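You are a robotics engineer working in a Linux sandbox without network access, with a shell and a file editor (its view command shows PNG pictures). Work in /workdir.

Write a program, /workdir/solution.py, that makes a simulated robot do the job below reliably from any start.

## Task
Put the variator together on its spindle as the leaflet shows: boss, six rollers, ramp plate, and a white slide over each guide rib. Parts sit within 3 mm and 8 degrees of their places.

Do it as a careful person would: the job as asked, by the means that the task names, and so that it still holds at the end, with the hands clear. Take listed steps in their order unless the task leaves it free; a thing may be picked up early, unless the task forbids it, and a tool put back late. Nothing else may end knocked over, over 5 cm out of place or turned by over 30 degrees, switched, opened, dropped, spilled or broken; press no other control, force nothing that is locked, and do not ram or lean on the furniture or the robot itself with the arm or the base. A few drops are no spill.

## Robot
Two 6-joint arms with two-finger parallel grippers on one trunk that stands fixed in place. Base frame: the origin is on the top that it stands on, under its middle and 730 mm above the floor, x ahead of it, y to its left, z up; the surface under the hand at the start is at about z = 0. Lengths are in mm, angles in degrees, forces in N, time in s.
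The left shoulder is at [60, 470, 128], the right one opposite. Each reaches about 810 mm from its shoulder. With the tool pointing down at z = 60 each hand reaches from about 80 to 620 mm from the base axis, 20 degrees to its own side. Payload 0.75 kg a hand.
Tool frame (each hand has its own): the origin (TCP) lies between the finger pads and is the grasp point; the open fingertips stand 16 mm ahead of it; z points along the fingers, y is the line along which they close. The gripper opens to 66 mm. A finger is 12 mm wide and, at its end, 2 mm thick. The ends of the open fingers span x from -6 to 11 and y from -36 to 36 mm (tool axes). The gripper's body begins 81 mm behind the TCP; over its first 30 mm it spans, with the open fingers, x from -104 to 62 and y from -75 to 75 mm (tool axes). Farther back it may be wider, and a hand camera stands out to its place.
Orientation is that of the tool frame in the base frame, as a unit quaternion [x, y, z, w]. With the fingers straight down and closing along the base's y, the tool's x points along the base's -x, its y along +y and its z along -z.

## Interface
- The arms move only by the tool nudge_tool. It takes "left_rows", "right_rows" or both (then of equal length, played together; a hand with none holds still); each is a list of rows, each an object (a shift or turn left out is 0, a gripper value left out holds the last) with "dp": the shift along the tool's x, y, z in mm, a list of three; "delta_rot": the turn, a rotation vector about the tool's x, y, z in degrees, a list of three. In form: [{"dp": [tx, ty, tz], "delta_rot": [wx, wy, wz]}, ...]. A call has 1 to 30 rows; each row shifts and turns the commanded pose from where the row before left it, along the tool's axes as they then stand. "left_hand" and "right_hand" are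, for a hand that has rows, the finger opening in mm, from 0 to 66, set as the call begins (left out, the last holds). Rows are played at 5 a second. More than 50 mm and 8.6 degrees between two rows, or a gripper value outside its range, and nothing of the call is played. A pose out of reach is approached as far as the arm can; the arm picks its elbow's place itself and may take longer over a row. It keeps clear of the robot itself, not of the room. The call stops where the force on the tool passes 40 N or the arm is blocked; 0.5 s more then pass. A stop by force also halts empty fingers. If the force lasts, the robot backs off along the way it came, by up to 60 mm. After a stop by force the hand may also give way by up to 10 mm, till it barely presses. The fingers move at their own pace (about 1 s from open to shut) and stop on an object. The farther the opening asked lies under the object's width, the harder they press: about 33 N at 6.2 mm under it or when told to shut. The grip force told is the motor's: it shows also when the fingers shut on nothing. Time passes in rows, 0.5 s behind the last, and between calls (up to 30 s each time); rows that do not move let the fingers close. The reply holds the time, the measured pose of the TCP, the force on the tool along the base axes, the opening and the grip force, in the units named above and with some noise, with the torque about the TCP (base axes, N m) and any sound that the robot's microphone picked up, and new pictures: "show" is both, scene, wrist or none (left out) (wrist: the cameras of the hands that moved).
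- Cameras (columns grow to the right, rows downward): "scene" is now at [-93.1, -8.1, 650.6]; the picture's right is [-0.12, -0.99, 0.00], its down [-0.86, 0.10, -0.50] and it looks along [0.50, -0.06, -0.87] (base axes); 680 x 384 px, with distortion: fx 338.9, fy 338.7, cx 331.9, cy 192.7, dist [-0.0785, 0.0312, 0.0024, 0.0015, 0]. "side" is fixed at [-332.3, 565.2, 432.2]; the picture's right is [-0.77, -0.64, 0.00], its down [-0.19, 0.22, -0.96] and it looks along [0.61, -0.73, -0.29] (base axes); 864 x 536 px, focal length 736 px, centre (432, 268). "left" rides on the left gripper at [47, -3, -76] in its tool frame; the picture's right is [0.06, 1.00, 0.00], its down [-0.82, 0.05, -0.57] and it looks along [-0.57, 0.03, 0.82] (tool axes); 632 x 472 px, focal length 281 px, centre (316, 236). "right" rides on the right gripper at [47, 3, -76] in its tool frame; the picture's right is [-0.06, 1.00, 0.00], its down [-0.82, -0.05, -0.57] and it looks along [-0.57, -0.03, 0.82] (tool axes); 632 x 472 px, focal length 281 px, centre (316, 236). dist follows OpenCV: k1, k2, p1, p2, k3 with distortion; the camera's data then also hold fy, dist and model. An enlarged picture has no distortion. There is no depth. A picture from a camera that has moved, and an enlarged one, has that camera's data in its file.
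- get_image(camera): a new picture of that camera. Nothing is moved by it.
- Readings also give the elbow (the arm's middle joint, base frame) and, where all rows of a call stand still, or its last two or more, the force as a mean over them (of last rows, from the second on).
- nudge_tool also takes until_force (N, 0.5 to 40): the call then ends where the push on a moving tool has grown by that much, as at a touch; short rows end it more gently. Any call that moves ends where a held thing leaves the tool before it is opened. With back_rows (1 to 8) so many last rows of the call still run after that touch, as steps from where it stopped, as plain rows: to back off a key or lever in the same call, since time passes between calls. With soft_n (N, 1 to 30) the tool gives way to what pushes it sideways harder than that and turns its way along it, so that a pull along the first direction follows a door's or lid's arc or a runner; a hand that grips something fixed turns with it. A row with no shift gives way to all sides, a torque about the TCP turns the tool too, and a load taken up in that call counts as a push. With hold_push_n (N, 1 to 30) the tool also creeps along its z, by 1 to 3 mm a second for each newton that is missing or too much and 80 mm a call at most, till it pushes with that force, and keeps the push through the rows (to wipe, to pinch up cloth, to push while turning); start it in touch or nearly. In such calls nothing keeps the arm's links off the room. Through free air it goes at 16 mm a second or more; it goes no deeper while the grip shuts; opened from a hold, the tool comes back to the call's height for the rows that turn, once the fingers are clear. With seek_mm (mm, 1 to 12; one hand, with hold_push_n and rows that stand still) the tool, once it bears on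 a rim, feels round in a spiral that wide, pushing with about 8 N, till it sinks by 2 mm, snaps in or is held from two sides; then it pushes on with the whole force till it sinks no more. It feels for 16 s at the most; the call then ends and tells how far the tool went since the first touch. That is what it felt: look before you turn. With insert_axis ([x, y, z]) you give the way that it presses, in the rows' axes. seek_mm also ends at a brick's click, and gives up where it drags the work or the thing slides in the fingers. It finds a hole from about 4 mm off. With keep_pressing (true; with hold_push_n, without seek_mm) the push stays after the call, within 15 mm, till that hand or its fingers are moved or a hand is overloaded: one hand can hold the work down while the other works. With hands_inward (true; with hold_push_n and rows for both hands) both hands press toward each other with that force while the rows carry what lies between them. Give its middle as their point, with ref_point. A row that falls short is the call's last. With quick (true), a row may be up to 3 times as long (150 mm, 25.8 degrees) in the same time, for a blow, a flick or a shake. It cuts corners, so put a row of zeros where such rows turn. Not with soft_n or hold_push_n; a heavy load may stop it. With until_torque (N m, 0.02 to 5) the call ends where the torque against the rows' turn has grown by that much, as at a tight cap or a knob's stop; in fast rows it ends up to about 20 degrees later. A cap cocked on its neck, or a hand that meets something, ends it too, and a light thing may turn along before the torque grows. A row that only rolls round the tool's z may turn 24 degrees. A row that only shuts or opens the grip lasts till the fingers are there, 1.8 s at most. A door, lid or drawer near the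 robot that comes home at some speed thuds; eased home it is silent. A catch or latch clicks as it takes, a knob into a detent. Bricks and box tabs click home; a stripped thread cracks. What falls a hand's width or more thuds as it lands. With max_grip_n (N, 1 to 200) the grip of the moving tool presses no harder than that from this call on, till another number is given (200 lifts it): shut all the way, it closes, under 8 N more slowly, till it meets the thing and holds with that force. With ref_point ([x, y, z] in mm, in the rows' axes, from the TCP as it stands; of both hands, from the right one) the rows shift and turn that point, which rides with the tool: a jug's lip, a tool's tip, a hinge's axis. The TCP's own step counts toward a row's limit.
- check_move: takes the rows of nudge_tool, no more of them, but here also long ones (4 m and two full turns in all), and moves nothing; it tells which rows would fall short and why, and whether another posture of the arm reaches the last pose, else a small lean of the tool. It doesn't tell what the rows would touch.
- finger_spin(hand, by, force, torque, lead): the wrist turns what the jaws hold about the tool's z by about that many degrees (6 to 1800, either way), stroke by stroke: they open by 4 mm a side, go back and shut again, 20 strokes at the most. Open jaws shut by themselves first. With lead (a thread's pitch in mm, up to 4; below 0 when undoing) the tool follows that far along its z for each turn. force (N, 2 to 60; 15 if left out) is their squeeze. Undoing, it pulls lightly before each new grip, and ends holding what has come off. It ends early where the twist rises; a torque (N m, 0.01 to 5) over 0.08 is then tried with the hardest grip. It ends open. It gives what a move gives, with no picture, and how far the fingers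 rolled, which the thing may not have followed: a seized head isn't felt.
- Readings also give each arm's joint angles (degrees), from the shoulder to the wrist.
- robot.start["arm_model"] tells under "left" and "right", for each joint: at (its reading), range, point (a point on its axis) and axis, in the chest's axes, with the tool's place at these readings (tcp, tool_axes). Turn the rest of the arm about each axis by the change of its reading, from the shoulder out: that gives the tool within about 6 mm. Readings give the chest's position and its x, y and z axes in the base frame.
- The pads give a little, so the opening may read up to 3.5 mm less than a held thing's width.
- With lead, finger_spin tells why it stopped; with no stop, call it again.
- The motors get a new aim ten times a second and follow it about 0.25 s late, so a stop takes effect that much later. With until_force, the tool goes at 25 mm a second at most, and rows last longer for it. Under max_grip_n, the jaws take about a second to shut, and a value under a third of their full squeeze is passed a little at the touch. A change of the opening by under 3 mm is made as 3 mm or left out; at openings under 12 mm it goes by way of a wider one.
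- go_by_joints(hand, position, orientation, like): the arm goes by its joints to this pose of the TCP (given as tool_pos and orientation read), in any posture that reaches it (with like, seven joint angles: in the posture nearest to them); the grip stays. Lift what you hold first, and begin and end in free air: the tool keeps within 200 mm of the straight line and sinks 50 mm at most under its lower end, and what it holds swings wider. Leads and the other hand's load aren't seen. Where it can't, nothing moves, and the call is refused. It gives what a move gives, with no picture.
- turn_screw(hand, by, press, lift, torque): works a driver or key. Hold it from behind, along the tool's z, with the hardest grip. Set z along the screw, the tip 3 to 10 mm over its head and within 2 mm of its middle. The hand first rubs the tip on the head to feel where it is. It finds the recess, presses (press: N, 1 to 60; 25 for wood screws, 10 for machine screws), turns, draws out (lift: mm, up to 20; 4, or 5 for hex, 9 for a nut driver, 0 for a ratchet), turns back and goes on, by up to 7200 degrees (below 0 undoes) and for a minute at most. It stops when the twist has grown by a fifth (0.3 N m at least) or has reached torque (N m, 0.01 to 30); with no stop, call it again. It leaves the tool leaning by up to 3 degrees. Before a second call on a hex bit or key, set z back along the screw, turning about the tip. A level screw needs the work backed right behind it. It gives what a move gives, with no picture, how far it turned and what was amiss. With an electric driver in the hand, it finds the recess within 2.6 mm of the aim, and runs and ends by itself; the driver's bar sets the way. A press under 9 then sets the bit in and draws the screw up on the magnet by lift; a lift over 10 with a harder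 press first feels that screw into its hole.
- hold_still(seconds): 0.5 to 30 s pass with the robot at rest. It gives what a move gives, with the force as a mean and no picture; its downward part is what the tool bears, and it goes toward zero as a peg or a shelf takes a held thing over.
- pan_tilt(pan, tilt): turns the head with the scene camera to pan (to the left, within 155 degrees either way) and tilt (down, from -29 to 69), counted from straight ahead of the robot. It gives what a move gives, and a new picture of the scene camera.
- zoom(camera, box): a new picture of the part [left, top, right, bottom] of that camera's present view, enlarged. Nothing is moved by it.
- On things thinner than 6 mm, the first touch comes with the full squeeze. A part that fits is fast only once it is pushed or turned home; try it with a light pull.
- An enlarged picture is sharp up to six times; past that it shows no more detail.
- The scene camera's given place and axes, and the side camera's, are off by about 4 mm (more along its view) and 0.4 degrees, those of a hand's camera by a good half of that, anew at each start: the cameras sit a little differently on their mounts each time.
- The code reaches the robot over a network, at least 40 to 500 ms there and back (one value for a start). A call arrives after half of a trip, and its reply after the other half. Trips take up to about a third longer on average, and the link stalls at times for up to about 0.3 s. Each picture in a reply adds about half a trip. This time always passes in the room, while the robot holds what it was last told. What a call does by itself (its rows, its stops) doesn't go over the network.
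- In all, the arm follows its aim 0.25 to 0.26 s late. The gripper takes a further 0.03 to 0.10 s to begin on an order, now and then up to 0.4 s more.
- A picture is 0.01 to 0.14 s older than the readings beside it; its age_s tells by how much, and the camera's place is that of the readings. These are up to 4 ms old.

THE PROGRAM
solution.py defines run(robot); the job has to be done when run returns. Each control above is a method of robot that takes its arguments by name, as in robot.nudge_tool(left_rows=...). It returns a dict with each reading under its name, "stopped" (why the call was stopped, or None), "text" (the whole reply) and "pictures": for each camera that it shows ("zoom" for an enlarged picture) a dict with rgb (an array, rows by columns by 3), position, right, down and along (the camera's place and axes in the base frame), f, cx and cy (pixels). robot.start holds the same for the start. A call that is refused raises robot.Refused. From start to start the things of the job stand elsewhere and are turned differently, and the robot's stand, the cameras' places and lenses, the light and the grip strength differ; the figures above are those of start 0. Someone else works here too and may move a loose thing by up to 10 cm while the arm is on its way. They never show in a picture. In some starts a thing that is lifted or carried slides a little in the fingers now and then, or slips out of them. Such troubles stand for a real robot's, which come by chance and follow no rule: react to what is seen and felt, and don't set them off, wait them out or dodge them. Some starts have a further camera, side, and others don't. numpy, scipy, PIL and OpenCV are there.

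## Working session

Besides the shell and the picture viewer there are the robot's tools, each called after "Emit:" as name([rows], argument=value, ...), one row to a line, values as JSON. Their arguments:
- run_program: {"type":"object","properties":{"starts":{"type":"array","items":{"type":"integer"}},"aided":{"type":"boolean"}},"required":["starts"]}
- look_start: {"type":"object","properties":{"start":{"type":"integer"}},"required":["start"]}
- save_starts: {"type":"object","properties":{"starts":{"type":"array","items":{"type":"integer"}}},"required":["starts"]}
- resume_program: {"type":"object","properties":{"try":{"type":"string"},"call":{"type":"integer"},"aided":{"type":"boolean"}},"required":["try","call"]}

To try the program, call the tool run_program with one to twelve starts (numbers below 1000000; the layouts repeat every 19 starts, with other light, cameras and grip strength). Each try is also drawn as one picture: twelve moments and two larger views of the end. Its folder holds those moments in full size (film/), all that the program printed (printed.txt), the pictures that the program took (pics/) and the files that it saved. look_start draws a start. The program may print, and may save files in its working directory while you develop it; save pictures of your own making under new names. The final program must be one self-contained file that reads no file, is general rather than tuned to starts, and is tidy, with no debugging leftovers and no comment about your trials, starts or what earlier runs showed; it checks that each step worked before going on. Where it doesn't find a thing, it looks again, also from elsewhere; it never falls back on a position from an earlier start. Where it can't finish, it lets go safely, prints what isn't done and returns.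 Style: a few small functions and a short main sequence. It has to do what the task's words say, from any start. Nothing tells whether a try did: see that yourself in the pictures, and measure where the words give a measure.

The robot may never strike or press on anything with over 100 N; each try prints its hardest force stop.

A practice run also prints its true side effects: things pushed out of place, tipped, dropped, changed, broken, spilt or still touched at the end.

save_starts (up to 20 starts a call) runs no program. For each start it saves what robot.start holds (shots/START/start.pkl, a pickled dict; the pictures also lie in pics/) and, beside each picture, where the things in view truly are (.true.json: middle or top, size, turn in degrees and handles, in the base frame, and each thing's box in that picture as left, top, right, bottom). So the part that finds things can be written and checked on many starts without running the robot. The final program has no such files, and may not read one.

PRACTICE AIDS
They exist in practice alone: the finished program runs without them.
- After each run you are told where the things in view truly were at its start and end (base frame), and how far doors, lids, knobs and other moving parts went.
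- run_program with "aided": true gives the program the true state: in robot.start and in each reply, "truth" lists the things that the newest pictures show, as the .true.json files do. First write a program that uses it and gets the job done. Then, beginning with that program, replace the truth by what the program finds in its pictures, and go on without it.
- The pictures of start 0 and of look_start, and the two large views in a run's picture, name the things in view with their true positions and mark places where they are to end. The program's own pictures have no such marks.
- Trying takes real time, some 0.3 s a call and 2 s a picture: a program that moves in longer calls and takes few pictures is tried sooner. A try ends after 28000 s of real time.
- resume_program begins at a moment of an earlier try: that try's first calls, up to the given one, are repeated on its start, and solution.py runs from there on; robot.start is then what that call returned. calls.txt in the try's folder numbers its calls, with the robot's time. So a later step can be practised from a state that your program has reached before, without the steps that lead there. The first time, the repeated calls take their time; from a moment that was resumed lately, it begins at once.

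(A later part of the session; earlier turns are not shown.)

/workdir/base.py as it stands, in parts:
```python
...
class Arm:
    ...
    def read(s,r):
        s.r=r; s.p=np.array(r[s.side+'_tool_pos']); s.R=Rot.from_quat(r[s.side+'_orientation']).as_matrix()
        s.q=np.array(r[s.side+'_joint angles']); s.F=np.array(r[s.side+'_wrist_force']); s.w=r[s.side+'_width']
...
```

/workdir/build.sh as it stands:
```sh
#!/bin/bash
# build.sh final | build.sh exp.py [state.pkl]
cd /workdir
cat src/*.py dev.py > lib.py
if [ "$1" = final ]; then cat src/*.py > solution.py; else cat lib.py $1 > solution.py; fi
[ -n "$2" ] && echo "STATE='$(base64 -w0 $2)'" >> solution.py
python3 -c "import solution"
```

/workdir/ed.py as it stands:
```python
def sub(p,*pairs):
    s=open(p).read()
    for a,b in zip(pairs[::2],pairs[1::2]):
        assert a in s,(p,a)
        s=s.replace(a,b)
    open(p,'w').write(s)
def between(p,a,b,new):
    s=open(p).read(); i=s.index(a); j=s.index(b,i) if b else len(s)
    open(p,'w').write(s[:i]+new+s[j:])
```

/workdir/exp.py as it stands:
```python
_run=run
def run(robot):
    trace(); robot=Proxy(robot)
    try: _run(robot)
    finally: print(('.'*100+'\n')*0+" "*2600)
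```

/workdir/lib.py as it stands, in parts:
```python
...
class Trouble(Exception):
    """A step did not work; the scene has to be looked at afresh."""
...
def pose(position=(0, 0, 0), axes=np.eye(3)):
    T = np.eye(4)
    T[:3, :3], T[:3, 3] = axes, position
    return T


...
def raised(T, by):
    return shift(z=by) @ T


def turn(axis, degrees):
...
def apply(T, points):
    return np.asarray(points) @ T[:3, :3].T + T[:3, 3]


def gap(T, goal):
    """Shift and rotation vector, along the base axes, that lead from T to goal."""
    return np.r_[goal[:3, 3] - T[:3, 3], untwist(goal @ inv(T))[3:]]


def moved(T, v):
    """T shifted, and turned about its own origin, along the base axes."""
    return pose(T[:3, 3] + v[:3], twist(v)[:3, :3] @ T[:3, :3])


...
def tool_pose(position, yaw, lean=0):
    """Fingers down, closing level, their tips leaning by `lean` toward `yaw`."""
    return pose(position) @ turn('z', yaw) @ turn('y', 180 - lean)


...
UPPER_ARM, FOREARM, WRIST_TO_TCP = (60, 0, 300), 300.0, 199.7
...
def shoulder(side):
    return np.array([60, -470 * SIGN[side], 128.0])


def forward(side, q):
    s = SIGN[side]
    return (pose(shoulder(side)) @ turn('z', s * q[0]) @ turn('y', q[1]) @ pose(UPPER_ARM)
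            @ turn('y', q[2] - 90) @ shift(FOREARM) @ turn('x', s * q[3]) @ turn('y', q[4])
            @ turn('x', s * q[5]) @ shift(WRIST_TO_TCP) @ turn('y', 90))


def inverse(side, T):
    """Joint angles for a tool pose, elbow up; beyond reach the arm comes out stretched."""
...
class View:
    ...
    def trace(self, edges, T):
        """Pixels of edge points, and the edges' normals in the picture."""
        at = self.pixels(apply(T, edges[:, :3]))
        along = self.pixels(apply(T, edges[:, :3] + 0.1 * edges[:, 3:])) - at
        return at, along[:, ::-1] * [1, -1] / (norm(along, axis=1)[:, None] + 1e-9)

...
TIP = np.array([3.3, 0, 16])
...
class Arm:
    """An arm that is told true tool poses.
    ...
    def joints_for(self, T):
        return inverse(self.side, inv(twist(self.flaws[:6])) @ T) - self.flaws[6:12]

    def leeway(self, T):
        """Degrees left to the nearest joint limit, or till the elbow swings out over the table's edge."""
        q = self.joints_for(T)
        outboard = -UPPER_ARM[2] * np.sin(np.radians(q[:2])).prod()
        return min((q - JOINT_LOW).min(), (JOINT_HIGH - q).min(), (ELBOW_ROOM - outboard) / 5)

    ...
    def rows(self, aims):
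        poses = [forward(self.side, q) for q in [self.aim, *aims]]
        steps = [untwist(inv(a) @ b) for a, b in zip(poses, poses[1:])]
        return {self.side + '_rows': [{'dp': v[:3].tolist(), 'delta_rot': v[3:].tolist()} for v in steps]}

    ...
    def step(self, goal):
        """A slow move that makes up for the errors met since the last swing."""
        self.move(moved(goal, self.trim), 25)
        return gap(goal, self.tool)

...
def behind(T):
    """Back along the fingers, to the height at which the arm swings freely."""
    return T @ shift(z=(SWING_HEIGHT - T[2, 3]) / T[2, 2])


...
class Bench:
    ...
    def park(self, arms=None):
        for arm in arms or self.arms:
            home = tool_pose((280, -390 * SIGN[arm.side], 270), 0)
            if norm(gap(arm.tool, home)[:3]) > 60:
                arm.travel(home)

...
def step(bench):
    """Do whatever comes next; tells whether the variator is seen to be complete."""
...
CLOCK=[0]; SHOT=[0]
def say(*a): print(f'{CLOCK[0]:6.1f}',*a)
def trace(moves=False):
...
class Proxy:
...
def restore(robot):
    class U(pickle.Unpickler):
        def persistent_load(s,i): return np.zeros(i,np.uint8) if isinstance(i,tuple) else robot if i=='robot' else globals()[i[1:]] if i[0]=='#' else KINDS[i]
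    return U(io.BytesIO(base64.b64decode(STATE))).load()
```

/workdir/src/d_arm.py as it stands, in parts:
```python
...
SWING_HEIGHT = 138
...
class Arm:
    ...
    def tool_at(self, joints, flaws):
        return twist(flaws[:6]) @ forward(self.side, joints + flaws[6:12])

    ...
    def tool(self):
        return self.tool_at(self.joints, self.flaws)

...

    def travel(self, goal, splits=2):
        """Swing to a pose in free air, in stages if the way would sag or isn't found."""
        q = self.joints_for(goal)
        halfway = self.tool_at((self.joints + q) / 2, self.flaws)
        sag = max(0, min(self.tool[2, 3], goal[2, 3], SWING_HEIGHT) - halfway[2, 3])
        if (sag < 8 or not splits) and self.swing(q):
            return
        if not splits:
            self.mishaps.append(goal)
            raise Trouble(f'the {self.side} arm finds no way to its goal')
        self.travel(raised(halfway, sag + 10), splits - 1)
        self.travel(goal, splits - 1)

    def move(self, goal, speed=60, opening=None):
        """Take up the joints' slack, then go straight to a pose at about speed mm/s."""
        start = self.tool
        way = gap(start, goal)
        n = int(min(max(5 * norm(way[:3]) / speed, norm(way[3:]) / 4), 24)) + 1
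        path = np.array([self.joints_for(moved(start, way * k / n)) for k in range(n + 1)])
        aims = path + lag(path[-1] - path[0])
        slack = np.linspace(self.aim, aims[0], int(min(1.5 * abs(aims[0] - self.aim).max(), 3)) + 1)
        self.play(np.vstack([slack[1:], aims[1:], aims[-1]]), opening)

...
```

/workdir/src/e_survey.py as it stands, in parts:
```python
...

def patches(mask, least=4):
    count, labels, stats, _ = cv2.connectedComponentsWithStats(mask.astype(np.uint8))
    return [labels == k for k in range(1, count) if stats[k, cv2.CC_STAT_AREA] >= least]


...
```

```bash
cd /workdir; for d in runs/042*; do echo "== $d sinkF=$(grep -c 'sink False' $d/printed.txt) apprF=$(grep -c 'approach False' $d/printed.txt)"; grep -E "Setback|Not fitted|Traceback|ASTRAY|SAG|REFUSED" $d/printed.txt | cut -c1-150 | head -12; done
```

```text
== runs/042_start100 sinkF=8 apprF=0
  54.0   SAG [129. 122. 155.]
Setback: the roller is not where it was
Setback: the slide does not go in
== runs/042_start101 sinkF=1 apprF=0
  43.7   SAG [130. 122. 155.]
Setback: the roller is not where it was
== runs/042_start102 sinkF=0 apprF=0
Setback: the roller is not where it was
Setback: the right arm was stopped (stopped (right hand): the arm was blocked (upper arm on something outside); the commanded pose is now the measured
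== runs/042_start103 sinkF=7 apprF=0
Setback: the roller is not where it was
 514.2 PLAN roller [323. -50.  45.] rest 0 ASTRAY right yaw 119 lean 10 w 14 cost 14.5 -> seat None [170.  35.   9.] lean 10 cost 1.9
 654.8 PLAN ramp plate [334. -72.  58.] rest 0 ASTRAY right yaw -45 lean 0 w 28 cost 1.2 -> seat None [170.  35.   0.] lean 0 cost 1.4
Setback: the slide does not go in
== runs/042_start104 sinkF=0 apprF=0
== runs/042_start105 sinkF=4 apprF=0
Setback: the ramp plate is not where it was
== runs/042_start106 sinkF=12 apprF=0
  50.9   SAG [127. 121. 155.]
Setback: the fingers have not closed on the slide
== runs/042_start107 sinkF=0 apprF=0
Setback: the roller is not where it was
== runs/042_start108 sinkF=4 apprF=0
Setback: the roller is not where it was
Setback: the slide does not go in
 566.5 PLAN ramp plate [341. -72.  58.] rest 0 ASTRAY right yaw -45 lean 0 w 28 cost 1.3 -> seat None [155. -70.   0.] lean 0 cost 1.4
== runs/042_start11 sinkF=0 apprF=0
  46.2   SAG [128. 121. 155.]
== runs/042_start13 sinkF=0 apprF=2
 392.5 PLAN ramp plate [344. -74.  58.] rest 0 ASTRAY right yaw -45 lean 0 w 28 cost 1.3 -> seat None [155. -70.   0.] lean 0 cost 1.4
Setback: the fingers do not get down to the slide
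Setback: the fingers do not get down to the slide
== runs/042_start17 sinkF=0 apprF=0
```

```bash
cd /workdir && grep -B8 -A6 "arm was blocked" runs/042_start102/printed.txt | cut -c1-250 | head -40; grep -n "blocked" runs/042_start102/calls.txt | head; ls runs/042_start102 | head -80 | tr '\n' ' '
```

```text
 386.5   sight_held # 33 0.51 gap [-0.07 -0.01  0.91 -0.03  0.06  0.24] [   2.89   -0.04   15.6    -0.28 -127.16  127.15]
 386.5   pulley_error # 34 0.64 gap [ 0.14 -0.36  0.11 -0.   -0.   -0.02]
 392.4    approach True [ 0.34 -0.16  1.43]
 393.6    sink True [-0.24  0.34  0.66] [0.7 1.3 1.5]
 400.9   recognise roller 0.63 [ 382. -173.    7.] rest 1
 400.9 PLAN roller [ 382. -173.    7.] rest 1  right yaw -90 lean -35 w 18 cost 6.2 -> seat None [ 110. -100.    9.] lean 55 cost 11.1
 406.9   sight_part # 35 0.70 gap [ 0.5  -2.39  6.05  0.3   0.17 -8.  ]
 412.0    approach True [-0.12  0.52 -0.05]
 420.0   !! advance the right arm was stopped (stopped (right hand): the arm was blocked (upper arm on something outside); the commanded pose is now the measured one)
Setback: the right arm was stopped (stopped (right hand): the arm was blocked (upper arm on something outside); the commanded pose is now the measured one)
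 432.1    approach True [-0.11 -1.56  0.38]
 433.6    sink True [0.19 0.5  0.48] [0.5 1.5 2.4]
 443.4   pulley_error # 36 0.77 gap [ 0.02 -0.06 -0.01 -0.    0.    0.02]
 448.4   pulley_error # 37 0.76 gap [ 0.13  0.1  -0.08 -0.   -0.   -0.01]
 448.4   seated roller True 0.56 0.56 [-0.6  0.2  0.1 -0.2  0.1  0. ]
 448.4   seated roller True 0.52 0.52 [-0.5  0.3  0.3 -0.8 -2.1  0. ]
001_sight_pulley.jpg 002_sight_pulley.jpg 003_sight_pulley.jpg 004_sight_pulley.jpg 005_sight_pulley.jpg 006_sight_pulley.jpg 007_sight_pulley.jpg 008_sight_pulley.jpg 009_sight_pulley.jpg 010_sight_pulley.jpg 011_sight_part.jpg 012_sight_part.jpg 013_sight_held.jpg 014_pulley_error.jpg 015_pulley_error.jpg 016_pulley_error.jpg 017_sight_part.jpg 018_sight_held.jpg 019_pulley_error.jpg 020_sight_part.jpg 021_sight_held.jpg 022_pulley_error.jpg 023_sight_part_bad.jpg 024_sight_part.jpg 025_sight_part.jpg 026_sight_held.jpg 027_pulley_error.jpg 028_sight_part.jpg 029_sight_held.jpg 030_pulley_error.jpg 031_sight_part.jpg 032_sight_part.jpg 033_sight_held.jpg 034_pulley_error.jpg 035_sight_part.jpg 036_pulley_error.jpg 037_pulley_error.jpg 038_sight_part.jpg 039_sight_held.jpg 040_pulley_error.jpg 041_pulley_error.jpg 042_pulley_error.jpg 043_sight_part.jpg 044_sight_held.jpg 045_pulley_error.jpg 046_pulley_error.jpg 047_pulley_error.jpg 048_sight_part.jpg 049_sight_held.jpg 050_pulley_error.jpg 051_sight_part.jpg 052_sight_held.jpg 053_pulley_error.jpg 054_sight_part.jpg 055_sight_held.jpg 056_pulley_error.jpg 057_pulley_error.jpg 058_pulley_error.jpg calls.txt close_308.pkl close_340.pkl close_370.pkl close_449.pkl close_98.pkl film film.png pics printed.txt solution.py state_121.pkl state_147.pkl state_178.pkl state_201.pkl state_230.pkl state_255.pkl state_278.pkl state_334.pkl state_364.pkl state_393.pkl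 state_417.pkl 
```

```bash
cd /workdir && awk '$2>405 && $2<436' runs/042_start102/calls.txt | cut -c1-200; ls runs/042_start102/film runs/042_start102/pics | tr '\n' ' ' | cut -c1-1500
```

```text
285 406.9 s nudge_tool
286 407.1 s zoom
287 409.1 s nudge_tool
288 410.6 s nudge_tool
289 412.0 s nudge_tool
290 413.4 s nudge_tool
291 415.1 s nudge_tool
292 417.5 s nudge_tool
293 420.0 s go_by_joints
294 421.6 s go_by_joints
295 423.2 s go_by_joints
296 429.2 s nudge_tool
297 430.7 s nudge_tool
298 432.1 s nudge_tool
299 433.6 s nudge_tool
300 435.1 s nudge_tool
runs/042_start102/film: 00_0s.png 01_34s.png 02_59s.png 03_96s.png 04_122s.png 05_172s.png 06_213s.png 07_294s.png 08_365s.png 09_503s.png 10_589s.png 11_665s.png  runs/042_start102/pics: 000_left.json 000_left.png 000_right.json 000_right.png 000_scene.json 000_scene.png 000_side.json 000_side.png 003_scene.json 003_scene.png 004_zoom.json 004_zoom.png 005_zoom.json 005_zoom.png 008_zoom.json 008_zoom.png 012_zoom.json 012_zoom.png 016_zoom.json 016_zoom.png 019_zoom.json 019_zoom.png 024_zoom.json 024_zoom.png 029_zoom.json 029_zoom.png 033_zoom.json 033_zoom.png 036_zoom.json 036_zoom.png 040_zoom.json 040_zoom.png 043_zoom.json 043_zoom.png 046_zoom.json 046_zoom.png 047_zoom.json 047_zoom.png 048_zoom.json 048_zoom.png 049_zoom.json 049_zoom.png 050_zoom.json 050_zoom.png 056_zoom.json 056_zoom.png 077_zoom.json 077_zoom.png 078_zoom.json 078_zoom.png 083_zoom.json 083_zoom.png 098_zoom.json 098_zoom.png 115_zoom.json 115_zoom.png 118_zoom.json 118_zoom.png 121_zoom.json 121_zoom.png 122_zoom.json 122_zoom.png 126_zoom.json 126_zoom.png 137_zoom.json 137_zoom.png 147_zoom.json 147_zoom.png 148_zoom.json 148_zoom.png 153_zoom.json 153_zoom.png 164_zoom.json 164_zoom.png 177_zoom.json 177_zoom.png 178_zoom.json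 178_zoom.png 184_zoom.json 184_zoom.png 187_zoom.json 187_zoom.png 188_zoom.json 188_zoom.png 194_zoom.json 194_zoom.png 212_zoom.json 212_zoom.png 213_zoom.json 213_zoom.png 217_zoom.json 217_zoom.png 227_zoom.json 227_zoom.png 237_zoom.json 237_zoom.png 238_zoom.j
```

```bash
cd /workdir && cat > t12.py <<'E'
from lib import *
import base64,lib
lib.STATE=base64.b64encode(open('runs/042_start102/state_278.pkl','rb').read())
import sys; sys.modules['solution']=lib
class R: pass
b=lib.restore(R())
a=b.right
def info(q): 
    e=apply(pose(shoulder('right'))@turn('z',q[0])@turn('y',q[1]),UPPER_ARM)
    return q.round(), 'outboard',round(-300*np.sin(np.radians(q[:2])).prod()),'elbow',e.round(), 'tool',forward('right',q)[:3,3].round()
T=tool_pose((382,-173,7),-90,-35)@pose(-TIP)
print(*info(a.joints_for(behind(T))))
for yaw in range(0,360,30):
    U=tool_pose((110,-100,9),yaw,55)@pose(-TIP)
    l=min(a.leeway(U),a.leeway(behind(U)))
    if l>3:
        print(yaw,round(l))
        for q in np.linspace(a.joints_for(behind(T)),a.joints_for(behind(U)),6): print('   ',*info(q))
E
python3 t12.py; sed -n 290,296p runs/042_start102/calls.txt
```

```text
[ 17.   0. 115.  35.  62.  89.] outboard -1 elbow [ 119. -452.  428.] tool [ 374. -267.  131.]
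120 5
    [ 17.   0. 115.  35.  62.  89.] outboard -1 elbow [ 119. -452.  428.] tool [ 374. -267.  131.]
    [ 18.  -2. 120.  39.  65.  46.] outboard 3 elbow [ 107. -455.  430.] tool [ 336. -262.  128.]
    [ 19.  -5. 124.  42.  68.   3.] outboard 8 elbow [  94. -459.  432.] tool [ 298. -259.  126.]
    [ 19.  -7. 129.  46.  71. -40.] outboard 12 elbow [  81. -462.  433.] tool [ 260. -256.  126.]
    [ 20. -10. 134.  49.  74. -83.] outboard 17 elbow [  69. -467.  434.] tool [ 224. -255.  128.]
    [  21.  -12.  139.   52.   77. -125.] outboard 22 elbow [  56. -471.  434.] tool [ 189. -255.  131.]
150 23
    [ 17.   0. 115.  35.  62.  89.] outboard -1 elbow [ 119. -452.  428.] tool [ 374. -267.  131.]
    [ 20.   4. 112.  37.  68.  45.] outboard -6 elbow [ 134. -443.  424.] tool [ 351. -246.  127.]
    [ 23.   7. 110.  38.  75.   1.] outboard -14 elbow [ 147. -433.  419.] tool [ 327. -228.  124.]
    [ 26.  10. 108.  39.  81. -42.] outboard -22 elbow [ 159. -422.  413.] tool [ 304. -213.  125.]
    [ 29.  13. 106.  41.  88. -86.] outboard -32 elbow [ 170. -409.  407.] tool [ 280. -201.  127.]
    [  32.   16.  103.   42.   95. -130.] outboard -44 elbow [ 180. -396.  399.] tool [ 258. -192.  131.]
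290 413.4 s nudge_tool
291 415.1 s nudge_tool
292 417.5 s nudge_tool
293 420.0 s go_by_joints
294 421.6 s go_by_joints
295 423.2 s go_by_joints
296 429.2 s nudge_tool
```

View /workdir/runs/042_start102/pics/000_side.png

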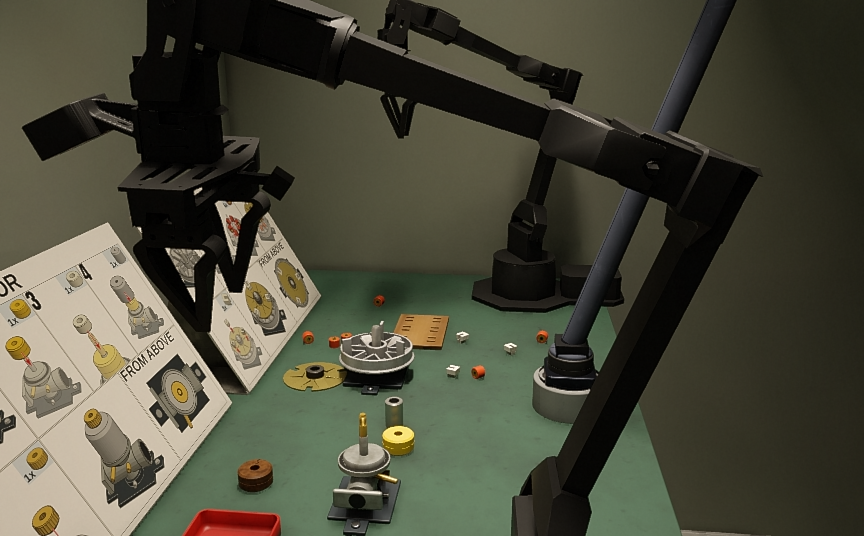

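```bash
cd /workdir && cat > exp2.py <<'E'
def run(robot):
    trace(); robot=Proxy(robot); b=restore(robot)
    globals()['checkpoint']=lambda b:0
    sw=Arm.swing
    def swing(s,q):
        a=s.joints; t=CLOCK[0]
        try: return sw(s,q)
        except Trouble:
            print(s.last['text']); robot.get_image(camera='side'); robot.get_image(camera='scene'); raise
        finally: say('swing',s.side,a.round(),'->',q.round(),'got',s.joints.round(),s.last[s.side+'_joint angles'],f'{CLOCK[0]-t:.1f}s')
    Arm.swing=swing
    try: step(b)
    except Trouble as t: print(t)
    print(" "*2600)
E
./build.sh exp2.py runs/042_start102/state_278.pkl
```

```text
(no output)
```

Emit:
resume_program(try="042_start102", call=278)

```text
start 102: the program ran to its end; ended at 421 s after 17 calls; force stops 0; side effects: vario roller1 is still touched; picture: runs/043_start102/film.png
truly, at the start (base frame, mm): variator boss middle [236.0, 80.0, 19.0], turned -171.0 degrees; ramp plate middle [381.0, -54.0, 7.0], turned 92.0 degrees; roller weight middle [340.0, -378.0, 9.0], turned -13.0 degrees; roller weight middle [380.0, -173.0, 7.0], turned 144.0 degrees; roller weight middle [131.0, -79.0, 9.0], turned 131.0 degrees; roller weight middle [428.0, -184.0, 9.0], turned 23.0 degrees; roller weight middle [363.0, -191.0, 7.0], turned -94.0 degrees; roller weight middle [29.0, -230.0, 9.0], turned 166.0 degrees; plate slide middle [83.0, -174.0, 8.0], turned 131.0 degrees; plate slide middle [165.0, -214.0, 8.0], turned 47.0 degrees; plate slide middle [170.0, -79.0, 8.0], turned -22.0 degrees; float bowl middle [232.0, 430.0, 22.0], turned -90.0 degrees; rocker carrier middle [345.0, 532.0, 21.0], turned -90.0 degrees; bowl nut middle [277.0, 365.0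, 7.0], turned -90.0 degrees; scrap tray middle [362.0, 370.0, 12.0], turned -90.0 degrees; jet baffle middle [217.0, 360.0, 5.0], turned -90.0 degrees
truly, at the end (base frame, mm): variator boss middle [287.0, -70.0, 39.0], turned -29.0 degrees; ramp plate middle [381.0, -54.0, 7.0], turned 92.0 degrees; roller weight middle [262.0, -70.0, 43.0], turned 180.0 degrees; roller weight middle [254.0, -255.0, 117.0], turned -57.0 degrees; roller weight middle [312.0, -70.0, 43.0], turned 178.0 degrees; roller weight middle [274.0, -48.0, 43.0], turned -61.0 degrees; roller weight middle [300.0, -92.0, 43.0], turned -59.0 degrees; roller weight middle [300.0, -48.0, 43.0], turned -120.0 degrees; plate slide middle [83.0, -174.0, 8.0], turned 131.0 degrees; plate slide middle [165.0, -214.0, 8.0], turned 47.0 degrees; plate slide middle [170.0, -79.0, 8.0], turned -22.0 degrees; roller holder middle [242.0, -245.0, 5.0], turned -90.0 degrees; float bowl middle [232.0, 430.0, 22.0], turned -90.0 degrees; bowl nut middle [277.0, 365.0, 7.0], turned -90.0 degrees; jet baffle middle [217.0, 360.0, 5.0], turned -90.0 degrees; scrap tray middle [362.0, 370.0, 12.0], turned -90.0 degrees
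```

```bash
cd /workdir && cut -c1-330 runs/043_start102/printed.txt | head -40; ls runs/043_start102/pics | tail -8
```

```text
 400.9 swing right [ 65.  26.  72. -16.  92. 125.] -> [ 23. -23. 105.  -4.  99.  23.] got [ 23. -24. 105.  -4.  99.  23.] [22.8, -24.3, 0.0, 104.9, -3.7, 99.0, 22.7] 400.9s
 400.9   recognise roller 0.62 [ 382. -173.    7.] rest 1
solution.py:793: RuntimeWarning: overflow encountered in multiply
  self.fields = [self.CELL * (cv2.distanceTransform(np.uint8(heights != h), cv2.DIST_L2, 3)
 400.9 PLAN roller [ 382. -173.    7.] rest 1  right yaw -90 lean -35 w 18 cost 6.2 -> seat None [ 110. -100.    9.] lean 55 cost 11.1
 404.1 swing right [ 23. -24. 105.  -4.  99.  23.] -> [ 17.   0. 114.  35.  62.  89.] got [ 17.   1. 114.  35.  62.  89.] [17.1, 0.6, 0.0, 114.2, 35.2, 61.9, 88.6] 3.2s
 407.0   sight_part # 1 0.66 gap [ 0.59 -2.14  6.43  0.49  0.06 -0.15]
 412.2    approach True [-0.62  0.61  0.09]
time: 420.5
left_tool_pos: [276.1, 401.4, 274.6]
left_orientation: [0.018, 0.999, 0.041, 0.0]
left_wrist_force: [-0.7, 0.2, 0.1]
left_moment: [-0.03, -0.02, 0.03]
left_width: 27.8
left_gripper_force: 0.0
left_joint angles: [21.5, -23.4, 0.0, 104.4, -4.4, 100.6, 18.6]
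left_elbow: [0.0, 493.9, 427.1]
right_tool_pos: [255.8, -259.3, 129.0]
right_orientation: [-0.46, 0.868, 0.09, 0.164]
right_wrist_force: [-1.0, -4.3, -2.6]
right_moment: [0.12, -0.1, -0.03]
right_width: 16.8
right_gripper_force: 33.4
right_joint angles: [43.9, -23.0, 0.0, 135.1, 6.3, 47.0, -15.4]
right_elbow: [15.0, -513.0, 427.0]
the right upper arm leant on something, up to 17 N
chest position: [0.0, -0.0, 128.1]
chest axes: [[1.0, 0.0, 0.0001], [0.0, 1.0, -0.0001], [-0.0001, 0.0001, 1.0]]
head pan, tilt: [-8.0, 60.0]
stops so far: 1
stopped (right hand): the arm was blocked (upper arm on something outside); the commanded pose is now the measured one
 420.5 swing right [ 17.  -0. 114.  35.  62.  89.] -> [  21.  -12.  139.   53.   77. -125.] got [ 44. -23. 135.   6.  47. -15.] [43.9, -23.0, 0.0, 135.1, 6.3, 47.0, -15.4] 2.5s
 420.5   !! advance the right arm was stopped (stopped (right hand): the arm was blocked (upper arm on something outside); the commanded pose is now the measured one)
the right arm was stopped (stopped (right hand): the arm was blocked (upper arm on something outside); the commanded pose is now the measured one)
                                                                                                                                                                                                                                                                                                                                          
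323_zoom.json
323_zoom.png
329_zoom.json
329_zoom.png
337_side.json
337_side.png
338_scene.json
338_scene.png
```

```bash
cd /workdir && cat > t12.py <<'E'
from lib import *
a=np.array([17.1,0.0,114.2,35.2,61.9,88.6]); b=np.array([21,-12,139,53,77,-125.])
A,B=forward('right',a),forward('right',b)
print(gap(A,B))
for t in np.linspace(0,1,11):
    T=moved(A,gap(A,B)*t); q=inverse('right',T); print(round(t,1),q.round(),T[:3,3].round(),round(-300*np.sin(np.radians(q[:2])).prod()))
g=gap(A,B); n=norm(g[3:]); g[3:]*=(n-360)/n
for t in np.linspace(0,1,11):
    T=moved(A,g*t); q=inverse('right',T); print(round(t,1),q.round(),T[:3,3].round(),round(-300*np.sin(np.radians(q[:2])).prod()))
E
python3 t12.py
```

```text
[-182.38   14.19   -2.35  -34.04  103.39 -116.01]
0.0 [ 17.   0. 114.  35.  62.  89.] [ 375. -267.  135.] 0
0.1 [ 19.  -1. 115.  32.  65. 107.] [ 356. -266.  135.] 2
0.2 [ 21.  -2. 115.  31.  68. 125.] [ 338. -264.  135.] 3
0.3 [ 22.  -2. 116.  31.  71. 141.] [ 320. -263.  134.] 4
0.4 [ 22.  -2. 117.  32.  74. 156.] [ 302. -261.  134.] 5
0.5 [ 23.  -3. 119.  34.  76. 170.] [ 283. -260.  134.] 5
0.6 [  22.   -4.  121.   37.   78. -176.] [ 265. -258.  134.] 7
0.7 [  22.   -5.  125.   40.   79. -163.] [ 247. -257.  134.] 9
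0.8 [  22.   -6.  129.   44.   79. -150.] [ 229. -256.  133.] 12
0.9 [  21.   -9.  134.   49.   78. -138.] [ 210. -254.  133.] 17
1.0 [  21.  -12.  139.   53.   77. -125.] [ 192. -253.  133.] 22
0.0 [ 17.   0. 114.  35.  62.  89.] [ 375. -267.  135.] 0
0.1 [ 17.  -4. 121.  41.  58.  64.] [ 356. -266.  135.] 7
0.2 [ 15.  -8. 127.  49.  56.  38.] [ 338. -264.  135.] 11
0.3 [ 14. -10. 132.  56.  57.  12.] [ 320. -263.  134.] 12
0.4 [ 12. -10. 136.  61.  60. -13.] [ 302. -261.  134.] 12
0.5 [ 11. -10. 138.  63.  65. -36.] [ 283. -260.  134.] 11
0.6 [ 11. -10. 139.  64.  69. -57.] [ 265. -258.  134.] 10
0.7 [ 12.  -9. 139.  62.  73. -77.] [ 247. -257.  134.] 10
0.8 [ 14.  -9. 139.  60.  76. -94.] [ 229. -256.  133.] 12
0.9 [  17.  -10.  139.   56.   77. -110.] [ 210. -254.  133.] 15
1.0 [  21.  -12.  139.   53.   77. -125.] [ 192. -253.  133.] 22
```

```bash
cd /workdir && cat > exp2.py <<'E'
def run(robot):
    trace(); robot=Proxy(robot); b=restore(robot); arm=b.right
    def chk(a,q):
        arm.aim,old=a,arm.aim
        r=robot.check_move(**arm.rows(np.linspace(a,q,31)[1:])); arm.aim=old
        return r['text'][:420].replace('\n',' | ')
    def sw(q):
        a=arm.aim; t=CLOCK[0]; c=chk(a,q)
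        try: ok=arm.swing(q)
        except Trouble as e: ok=str(e)
        say('swing',a.round(),'->',q.round(),'d',(q-a).round(),ok,f'{CLOCK[0]-t:.1f}s',c)
    b.park()
    A=np.array([17.1,0.0,114.2,35.2,61.9,88.6]); B=np.array([21,-12,139,53,77,-125.])
    sw(A)
    print('DIRECT',chk(arm.aim,B))
    for q in np.linspace(A,B,5)[1:]: sw(q)
    for q in np.linspace(B,A,3)[1:]: sw(q)
    H=np.array([60,0,80,0,100,0.])
    sw(H)
    for d in ((0,0,0,0,0,50),(0,0,0,0,0,-100),(0,0,0,0,0,150),(0,0,0,0,0,-150),(0,0,0,0,0,0),(20,0,0,0,0,0),(-20,0,0,0,0,0),(-20,0,0,50,-30,0)): sw(H+d)
    print(" "*2600)
E
./build.sh exp2.py runs/042_start102/state_278.pkl
```

```text
(no output)
```

Emit:
resume_program(try="042_start102", call=278)

```text
start 102: the program ran to its end; ended at 438 s after 34 calls; force stops 0; side effects: none; picture: runs/044_start102/film.png
truly, at the start (base frame, mm): variator boss middle [236.0, 80.0, 19.0], turned -171.0 degrees; ramp plate middle [381.0, -54.0, 7.0], turned 92.0 degrees; roller weight middle [340.0, -378.0, 9.0], turned -13.0 degrees; roller weight middle [380.0, -173.0, 7.0], turned 144.0 degrees; roller weight middle [131.0, -79.0, 9.0], turned 131.0 degrees; roller weight middle [428.0, -184.0, 9.0], turned 23.0 degrees; roller weight middle [363.0, -191.0, 7.0], turned -94.0 degrees; roller weight middle [29.0, -230.0, 9.0], turned 166.0 degrees; plate slide middle [83.0, -174.0, 8.0], turned 131.0 degrees; plate slide middle [165.0, -214.0, 8.0], turned 47.0 degrees; plate slide middle [170.0, -79.0, 8.0], turned -22.0 degrees; float bowl middle [232.0, 430.0, 22.0], turned -90.0 degrees; rocker carrier middle [345.0, 532.0, 21.0], turned -90.0 degrees; bowl nut middle [277.0, 365.0, 7.0], turned -90.0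 degrees; scrap tray middle [362.0, 370.0, 12.0], turned -90.0 degrees; jet baffle middle [217.0, 360.0, 5.0], turned -90.0 degrees
truly, at the end (base frame, mm): variator boss middle [287.0, -70.0, 39.0], turned -29.0 degrees; ramp plate middle [381.0, -54.0, 7.0], turned 92.0 degrees; roller weight middle [262.0, -70.0, 43.0], turned 180.0 degrees; roller weight middle [380.0, -173.0, 7.0], turned 144.0 degrees; roller weight middle [312.0, -70.0, 43.0], turned 178.0 degrees; roller weight middle [274.0, -48.0, 43.0], turned -61.0 degrees; roller weight middle [300.0, -92.0, 43.0], turned -59.0 degrees; roller weight middle [300.0, -48.0, 43.0], turned -120.0 degrees; plate slide middle [83.0, -174.0, 8.0], turned 131.0 degrees; plate slide middle [165.0, -214.0, 8.0], turned 47.0 degrees; plate slide middle [170.0, -79.0, 8.0], turned -22.0 degrees; float bowl middle [232.0, 430.0, 22.0], turned -90.0 degrees; bowl nut middle [277.0, 365.0, 7.0], turned -90.0 degrees; jet baffle middle [217.0, 360.0, 5.0], turned -90.0 degrees; scrap tray middle [362.0, 370.0, 12.0], turned -90.0 degrees; rocker carrier middle [345.0, 532.0, 21.0], turned -90.0 degrees
```

```bash
cd /workdir && cut -c1-520 runs/044_start102/printed.txt | head -40
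```

```text
 402.8 swing [ 23. -25. 105.  -4.  99.  23.] -> [ 17.   0. 114.  35.  62.  89.] d [ -6.  25.   9.  39. -37.  66.] True 1.9s every row is in reach
DIRECT every row is in reach
 404.6 swing [ 17.  -0. 114.  35.  62.  89.] -> [ 18.  -3. 120.  40.  66.  35.] d [  1.  -3.   6.   4.   4. -54.] True 1.8s every row is in reach
 406.2 swing [ 18.  -5. 120.  40.  66.  35.] -> [ 19.  -6. 127.  44.  69. -18.] d [  1.  -1.   6.   4.   4. -53.] True 1.6s every row is in reach
 407.9 swing [ 19.  -8. 126.  44.  70. -18.] -> [ 20.  -9. 133.  49.  73. -72.] d [  1.  -1.   6.   4.   4. -53.] True 1.7s every row is in reach
 409.5 swing [ 20. -11. 133.  49.  73. -72.] -> [  21.  -12.  139.   53.   77. -125.] d [  1.  -1.   6.   4.   4. -53.] True 1.6s every row is in reach
 411.9 swing [  21.  -14.  139.   53.   77. -125.] -> [ 19.  -6. 127.  44.  69. -18.] d [ -2.   8. -12.  -9.  -8. 107.] True 2.4s every row is in reach
 414.2 swing [ 19.  -6. 126.  44.  69. -18.] -> [ 17.   0. 114.  35.  62.  89.] d [ -2.   6. -12.  -9.  -7. 107.] True 2.3s every row is in reach
 416.3 swing [ 17.  -0. 113.  35.  62.  89.] -> [ 60.   0.  80.   0. 100.   0.] d [ 43.   0. -33. -35.  38. -89.] True 2.1s every row is in reach
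 417.9 swing [ 60.  -1.  79.  -0. 100.  -0.] -> [ 60.   0.  80.   0. 100.  50.] d [-0.  1.  1.  0. -0. 50.] True 1.6s every row is in reach
 420.7 swing [ 60.  -2.  79.   0. 100.  50.] -> [  60.    0.   80.    0.  100. -100.] d [  -0.    2.    1.   -0.   -0. -150.] True 2.8s every row is in reach
 424.9 swing [  60.   -0.   80.   -0.  100. -100.] -> [ 60.   0.  80.   0. 100. 150.] d [  0.   0.   0.   0.   0. 250.] True 4.2s every row is in reach
 429.7 swing [ 60.  -1.  80.   0. 100. 150.] -> [  60.    0.   80.    0.  100. -150.] d [  -0.    1.    0.   -0.    0. -300.] True 4.8s every row is in reach
 432.6 swing [  60.   -1.   80.   -0.  100. -150.] -> [ 60.   0.  80.   0. 100.   0.] d [ -0.   1.   0.   0.  -0. 150.] True 2.9s every row is in reach
 434.0 swing [ 60.  -0.  80.   0. 100.   0.] -> [ 80.   0.  80.   0. 100.   0.] d [20.  0.  0. -0.  0. -0.] True 1.4s every row is in reach
 435.8 swing [ 80.  -0.  79.  -0. 100.  -0.] -> [ 40.   0.  80.   0. 100.   0.] d [-40.   0.   1.   0.  -0.   0.] True 1.8s every row is in reach
 437.8 swing [ 40.  -1.  79.   0. 100.   0.] -> [40.  0. 80. 50. 70.  0.] d [  0.   1.   1.  50. -30.  -0.] True 2.0s every row is in reach
                                                                                                                                                                                                                                                                                                                                                                                                                                                                                                                                        
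```

```bash
cd /workdir && python3 - <<'E'
from ed import *
between('src/d_arm.py','    def travel(self, goal, splits=2):','    def move(self',
'''    def swing_in_stages(self, goal, splits):
        """Halve a way that isn't found, or is so long that the tool may sag or the elbow stray."""
        q = self.joints_for(goal)
        halfway = self.tool_at((self.joints + q) / 2, self.flaws)
        sag = max(0, min(self.tool[2, 3], goal[2, 3], SWING_HEIGHT) - halfway[2, 3])
        short = sag < 8 and abs(q - self.joints).max() < 100
        if (short or not splits) and self.swing(q):
            return True
        if splits:
            self.swing_in_stages(raised(halfway, sag + 10), splits - 1)
            return self.swing_in_stages(goal, splits - 1)
        return False

    def travel(self, goal):
        """Swing to a pose in free air."""
        if not self.swing_in_stages(goal, 2):
            self.mishaps.append(goal)
            raise Trouble(f'the {self.side} arm finds no way to its goal')

''')
sub('src/e_survey.py',"""        self.fields = [self.CELL * (cv2.distanceTransform(np.uint8(heights != h), cv2.DIST_L2, 3)
                                    - cv2.distanceTransform(np.uint8(heights == h), cv2.DIST_L2, 3))
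                       for h in self.HEIGHTS]
""","""        self.fields = [self.CELL * (depth_in(heights != h) - depth_in(heights == h)) for h in self.HEIGHTS]
""","""def patches(mask""","""def depth_in(mask):
    return cv2.distanceTransform(mask.astype(np.uint8), cv2.DIST_L2, 3).clip(0, 1000)


def patches(mask""")
E
cat sl.py; python3 sl.py runs/042_start100 runs/042_start103 runs/042_start106 runs/042_start108 runs/042_start105 | cut -c1-200
```

```text
import sys,re,glob,numpy as np
for d in sys.argv[1:]:
    print('==',d); kind='';ta=0;n=0
    for l in open(d+'/printed.txt'):
        w=l.split()
        if 'PLAN' in l:
            kind=w[2]; seat=re.search(r'seat (\S+)',l)[1]; first=True
        if 'seated ramp' in l: print('    plate',w[4],l[l.index('['):].strip())
        if 'seated slide' in l and 'True' in l: print('      slide',l[l.index('['):].strip())
        if kind=='slide' and seat!='None':
            if 'sight_held' in l: held=np.array(l[l.rindex('[')+1:l.rindex(']')].split(),float)[:3]
            if 'approach' in l: ta=float(w[0]); ap=l[l.index('['):].strip()
            if '!!' in l: seat='None'
            if ' sink' in l and n<9: n+=1; print('  seat',seat,w[2],f'{float(w[0])-ta:.1f}s','held',held,'ap',ap,l[l.index('['):].strip())
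== runs/042_start100
    plate True [ 0.3 -0.5 -0.3 -0.5  0.2 -0.2]
  seat 1 False 3.1s held [ 3.94  0.04 17.59] ap [-0.26 -0.09  0.59] [ 1.57 -0.27  3.76] [ 0.4  0.2 10.2]
  seat 1 True 1.8s held [ 3.900e+00 -1.000e-02  1.786e+01] ap [0.6  0.45 0.98] [ 0.56 -1.99  0.3 ] [-1.2 -2.1  2.7]
  seat 0 False 3.3s held [ 2.6   0.04 16.94] ap [-0.09  0.13  1.57] [-2.32  1.33  3.68] [-1.8 -2.2 12.9]
  seat 0 False 3.3s held [ 2.62  0.02 16.81] ap [ 0.52 -0.53 -0.31] [-0.75 -0.1   3.46] [-2.6 -4.6 11.2]
  seat 0 False 3.3s held [ 2.61  0.03 16.84] ap [0.47 0.37 1.46] [ 0.2  -1.71  3.52] [-0.8 -2.8 13.8]
  seat 0 False 3.1s held [ 2.59  0.03 16.9 ] ap [-0.85 -0.2   0.97] [-1.01 -0.2   3.65] [-3.4 -4.9  8.1]
      slide [ 0.2  0.1 -0.3  0.4  0.3  0.1]
    plate True [-0.6 -0.1  0.2  1.2  0.3 -1. ]
  seat 2 False 3.4s held [ 3.24 -0.14 18.11] ap [ 0.93 -0.53  0.75] [1.28 1.52 3.18] [ 0.9 -0.5 11.7]
  seat 2 False 3.4s held [ 3.29 -0.19 17.95] ap [-0.11  0.04  0.33] [-0.27  1.65  3.3 ] [ 0.6  2.3 11.5]
  seat 2 False 3.4s held [ 3.27 -0.15 17.98] ap [-0.2   0.63  1.23] [-1.73  1.75  3.02] [-2.9 -1.1 13.5]
      slide [ 0.1  0.2  0.3 -0.1  0.   0.2]
      slide [-0.2 -0.4 -0.3 -0.2 -0.5 -0. ]
      slide [ 0.3  0.1  0.5  1.  -1.8  0.6]
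    plate True [ 0.3  0.4  0.4  1.4  0.6 -0. ]
== runs/042_start103
    plate True [-0.3  0.4  0.2  1.2  0.4 -1.9]
    plate False [-0.3 -0.5  2.   1.2 -0.2  2.1]
    plate True [ 0.1  0.6  0.2  1.1  0.7 -0.1]
  seat 2 True 2.9s held [ 3.45 -0.07 17.79] ap [-0.22 -0.49  0.67] [ 1.6   1.27 -1.12] [ 3.1  4.4 -1.1]
  seat 0 False 3.1s held [ 2.71 -0.18 17.6 ] ap [ 1.01 -0.46  3.82] [ 0.05 -1.62  3.09] [-1.7 -3.8 15.8]
  seat 0 False 2.6s held [ 2.81  0.03 17.52] ap [-0.24  0.26 -1.57] [-1.4  -0.21  3.14] [-2.7 -2.5 15.2]
  seat 0 False 2.9s held [2.830e+00 1.000e-02 1.746e+01] ap [-0.94 -0.56 -1.2 ] [-1.97  1.18  3.29] [ 0.  -0.3 12.8]
  seat 0 False 3.2s held [ 2.82  0.03 17.47] ap [ 0.29  0.41 -2.09] [-0.97  0.01  3.08] [ 0.1 -1.2 15.6]
      slide [-0.2  0.2  0.   2.  -0.6  1. ]
    plate True [-0.5  0.1  0.   1.3  0.5  1.2]
  seat 0 True 2.0s held [ 2.82  0.06 16.38] ap [ 0.59 -0.48 -2.23] [-0.61 -2.29 -0.74] [-3.5 -4.2  4.8]
  seat 1 False 2.9s held [ 3.18  0.02 17.57] ap [-0.95 -0.07  0.46] [2.17 1.04 4.68] [0.7 0.6 5. ]
  seat 1 True 2.6s held [ 3.17  0.04 17.47] ap [-0.08  0.09 -2.97] [ 1.22 -0.76  0.25] [-0.1  1.5  2.3]
      slide [-0.1 -0.1  0.2 -0.3 -0.2 -0.2]
      slide [ 0.2  0.2 -0.5  0.8 -1.1  0.2]
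      slide [-0.6  0.4  0.1  3.3 -0.5  1. ]
    plate True [-0.2 -0.2  0.7  0.9  0.7 -0. ]
== runs/042_start106
    plate True [-0.  -0.2  0.7  0.7  0.6 -0.1]
  seat 0 False 3.0s held [ 2.61  0.06 16.76] ap [ 0.29  0.63 -0.09] [-1.82  1.45  3.26] [-2.4 -3.1 11.7]
  seat 0 False 2.8s held [ 2.67  0.05 16.65] ap [ 0.17 -0.23 -0.39] [-1.   -0.26  3.29] [-0.5 -0.6 15.6]
  seat 0 False 3.1s held [ 2.64  0.16 16.82] ap [0.19 0.3  1.38] [ 0.12 -1.65  3.21] [ -7.9 -11.7   8.1]
  seat 0 True 4.0s held [ 2.48  0.17 16.94] ap [-0.82 -0.57 -2.75] [-0.6  -0.44  2.11] [-1.3 -0.3  3.8]
  seat 2 False 3.3s held [ 2.66  0.03 18.74] ap [-0.34 -0.61  0.04] [0.21 2.05 5.42] [-1.9  0.2 16.8]
  seat 2 False 3.0s held [ 2.340e+00 -1.000e-02  1.934e+01] ap [ 0.82  0.18 -0.21] [1.73 0.81 5.01] [ 0.3  1.5 15. ]
  seat 2 False 3.5s held [ 2.11  0.02 19.84] ap [ 0.02  0.32 -1.34] [-1.72  2.28  4.56] [-3.4 -2.1 14.5]
  seat 2 True 1.7s held [1.980e+00 1.000e-02 2.005e+01] ap [-0.82 -0.37 -0.06] [-0.17  1.17  0.39] [0.5 1.1 4.2]
  seat 1 False 4.2s held [ 2.96  0.03 18.23] ap [ 1.06 -0.07 -2.63] [ 1.42 -0.62  4.5 ] [-0.5 -0.7 15.2]
      slide [-0.3 -0.2 -0.1  0.1 -2.9  0.1]
      slide [ 1.2  0.1 -0.8  0.  -2.2  0.1]
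      slide [ 0.7 -0.1 -0.2 -0.1 -3.6  0.1]
    plate True [ 0.1 -0.5  0.8  1.2  0.4  0. ]
== runs/042_start108
    plate True [ 0.2 -0.5  0.2  0.6  0.1 -0. ]
  seat 2 False 2.9s held [ 2.92 -0.09 18.2 ] ap [ 0.75  0.49 -0.01] [-1.62  1.94  4.44] [-3.7 -2.8 13.2]
  seat 2 False 3.0s held [ 2.59 -0.11 18.82] ap [-0.68  0.57 -0.49] [0.53 1.68 3.73] [0.9 2.1 9.2]
  seat 2 False 2.7s held [ 2.5  -0.14 18.96] ap [0.15 0.54 0.55] [1.64 1.34 3.49] [ 1.5  2.6 11.4]
  seat 2 False 2.7s held [ 2.48 -0.09 18.98] ap [-1.08  0.03  0.85] [0.47 1.34 3.47] [ 0.9  1.1 13.2]
    plate True [0.4 0.3 0.1 0.9 0.3 2.4]
    plate False [ 0.  -0.   1.7  0.5 -0.4  1.3]
    plate True [-0.5 -0.2  0.4  0.9  0.6 -0.1]
  seat 2 True 1.6s held [ 3.95 -0.07 17.91] ap [-0.02 -0.09  0.09] [1.51 0.87 0.46] [1.6 2.5 2.3]
  seat 1 True 2.1s held [ 1.96  0.   17.8 ] ap [ 0.95  0.06 -2.21] [ 2.03  0.87 -0.06] [1.3 1.8 3.1]
  seat 0 True 1.9s held [ 4.08 -0.05 16.05] ap [-0.64  0.18 -2.04] [-2.37  0.92 -2.63] [0.9 2.3 8.1]
      slide [-1.2 -0.2  0.3  0.3 -0.2  0.9]
      slide [ 0.   0.  -0.2 -0.8  0.1 -0.1]
      slide [-0.2  0.   0.1 -0.4 -1.1 -0.2]
    plate True [-0.6 -0.  -0.   1.2  0.1 -0. ]
== runs/042_start105
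    plate True [-0.3 -0.1  0.6  0.5  0.7 -0.1]
  seat 2 True 1.5s held [ 2.9  -0.1  16.37] ap [-0.16 -0.19 -0.41] [1.56 1.03 1.23] [1.1 1.9 2.5]
  seat 0 False 3.0s held [ 2.01  0.05 16.64] ap [ 0.32 -0.56 -1.38] [-1.38 -0.43  3.3 ] [-2.  -2.  15.7]
  seat 0 True 1.6s held [ 2.12  0.04 16.42] ap [ 0.2  -0.29  0.28] [-1.6   1.3  -0.58] [-1.3  0.1  3.7]
  seat 1 True 1.6s held [ 3.46 -0.05 18.54] ap [-0.66 -0.22  1.28] [ 1.3  -0.37  0.51] [1.4 1.4 2. ]
      slide [-0.  -0.4  0.1 -0.5 -0.3 -0.4]
      slide [ 0.4 -0.3 -0.5 -0.3 -0.1  0.4]
      slide [ 0.2 -0.2 -0.2  0.5 -3.   0.1]
    plate True [-0.4 -0.3  0.5  0.9  0.5  0. ]
```

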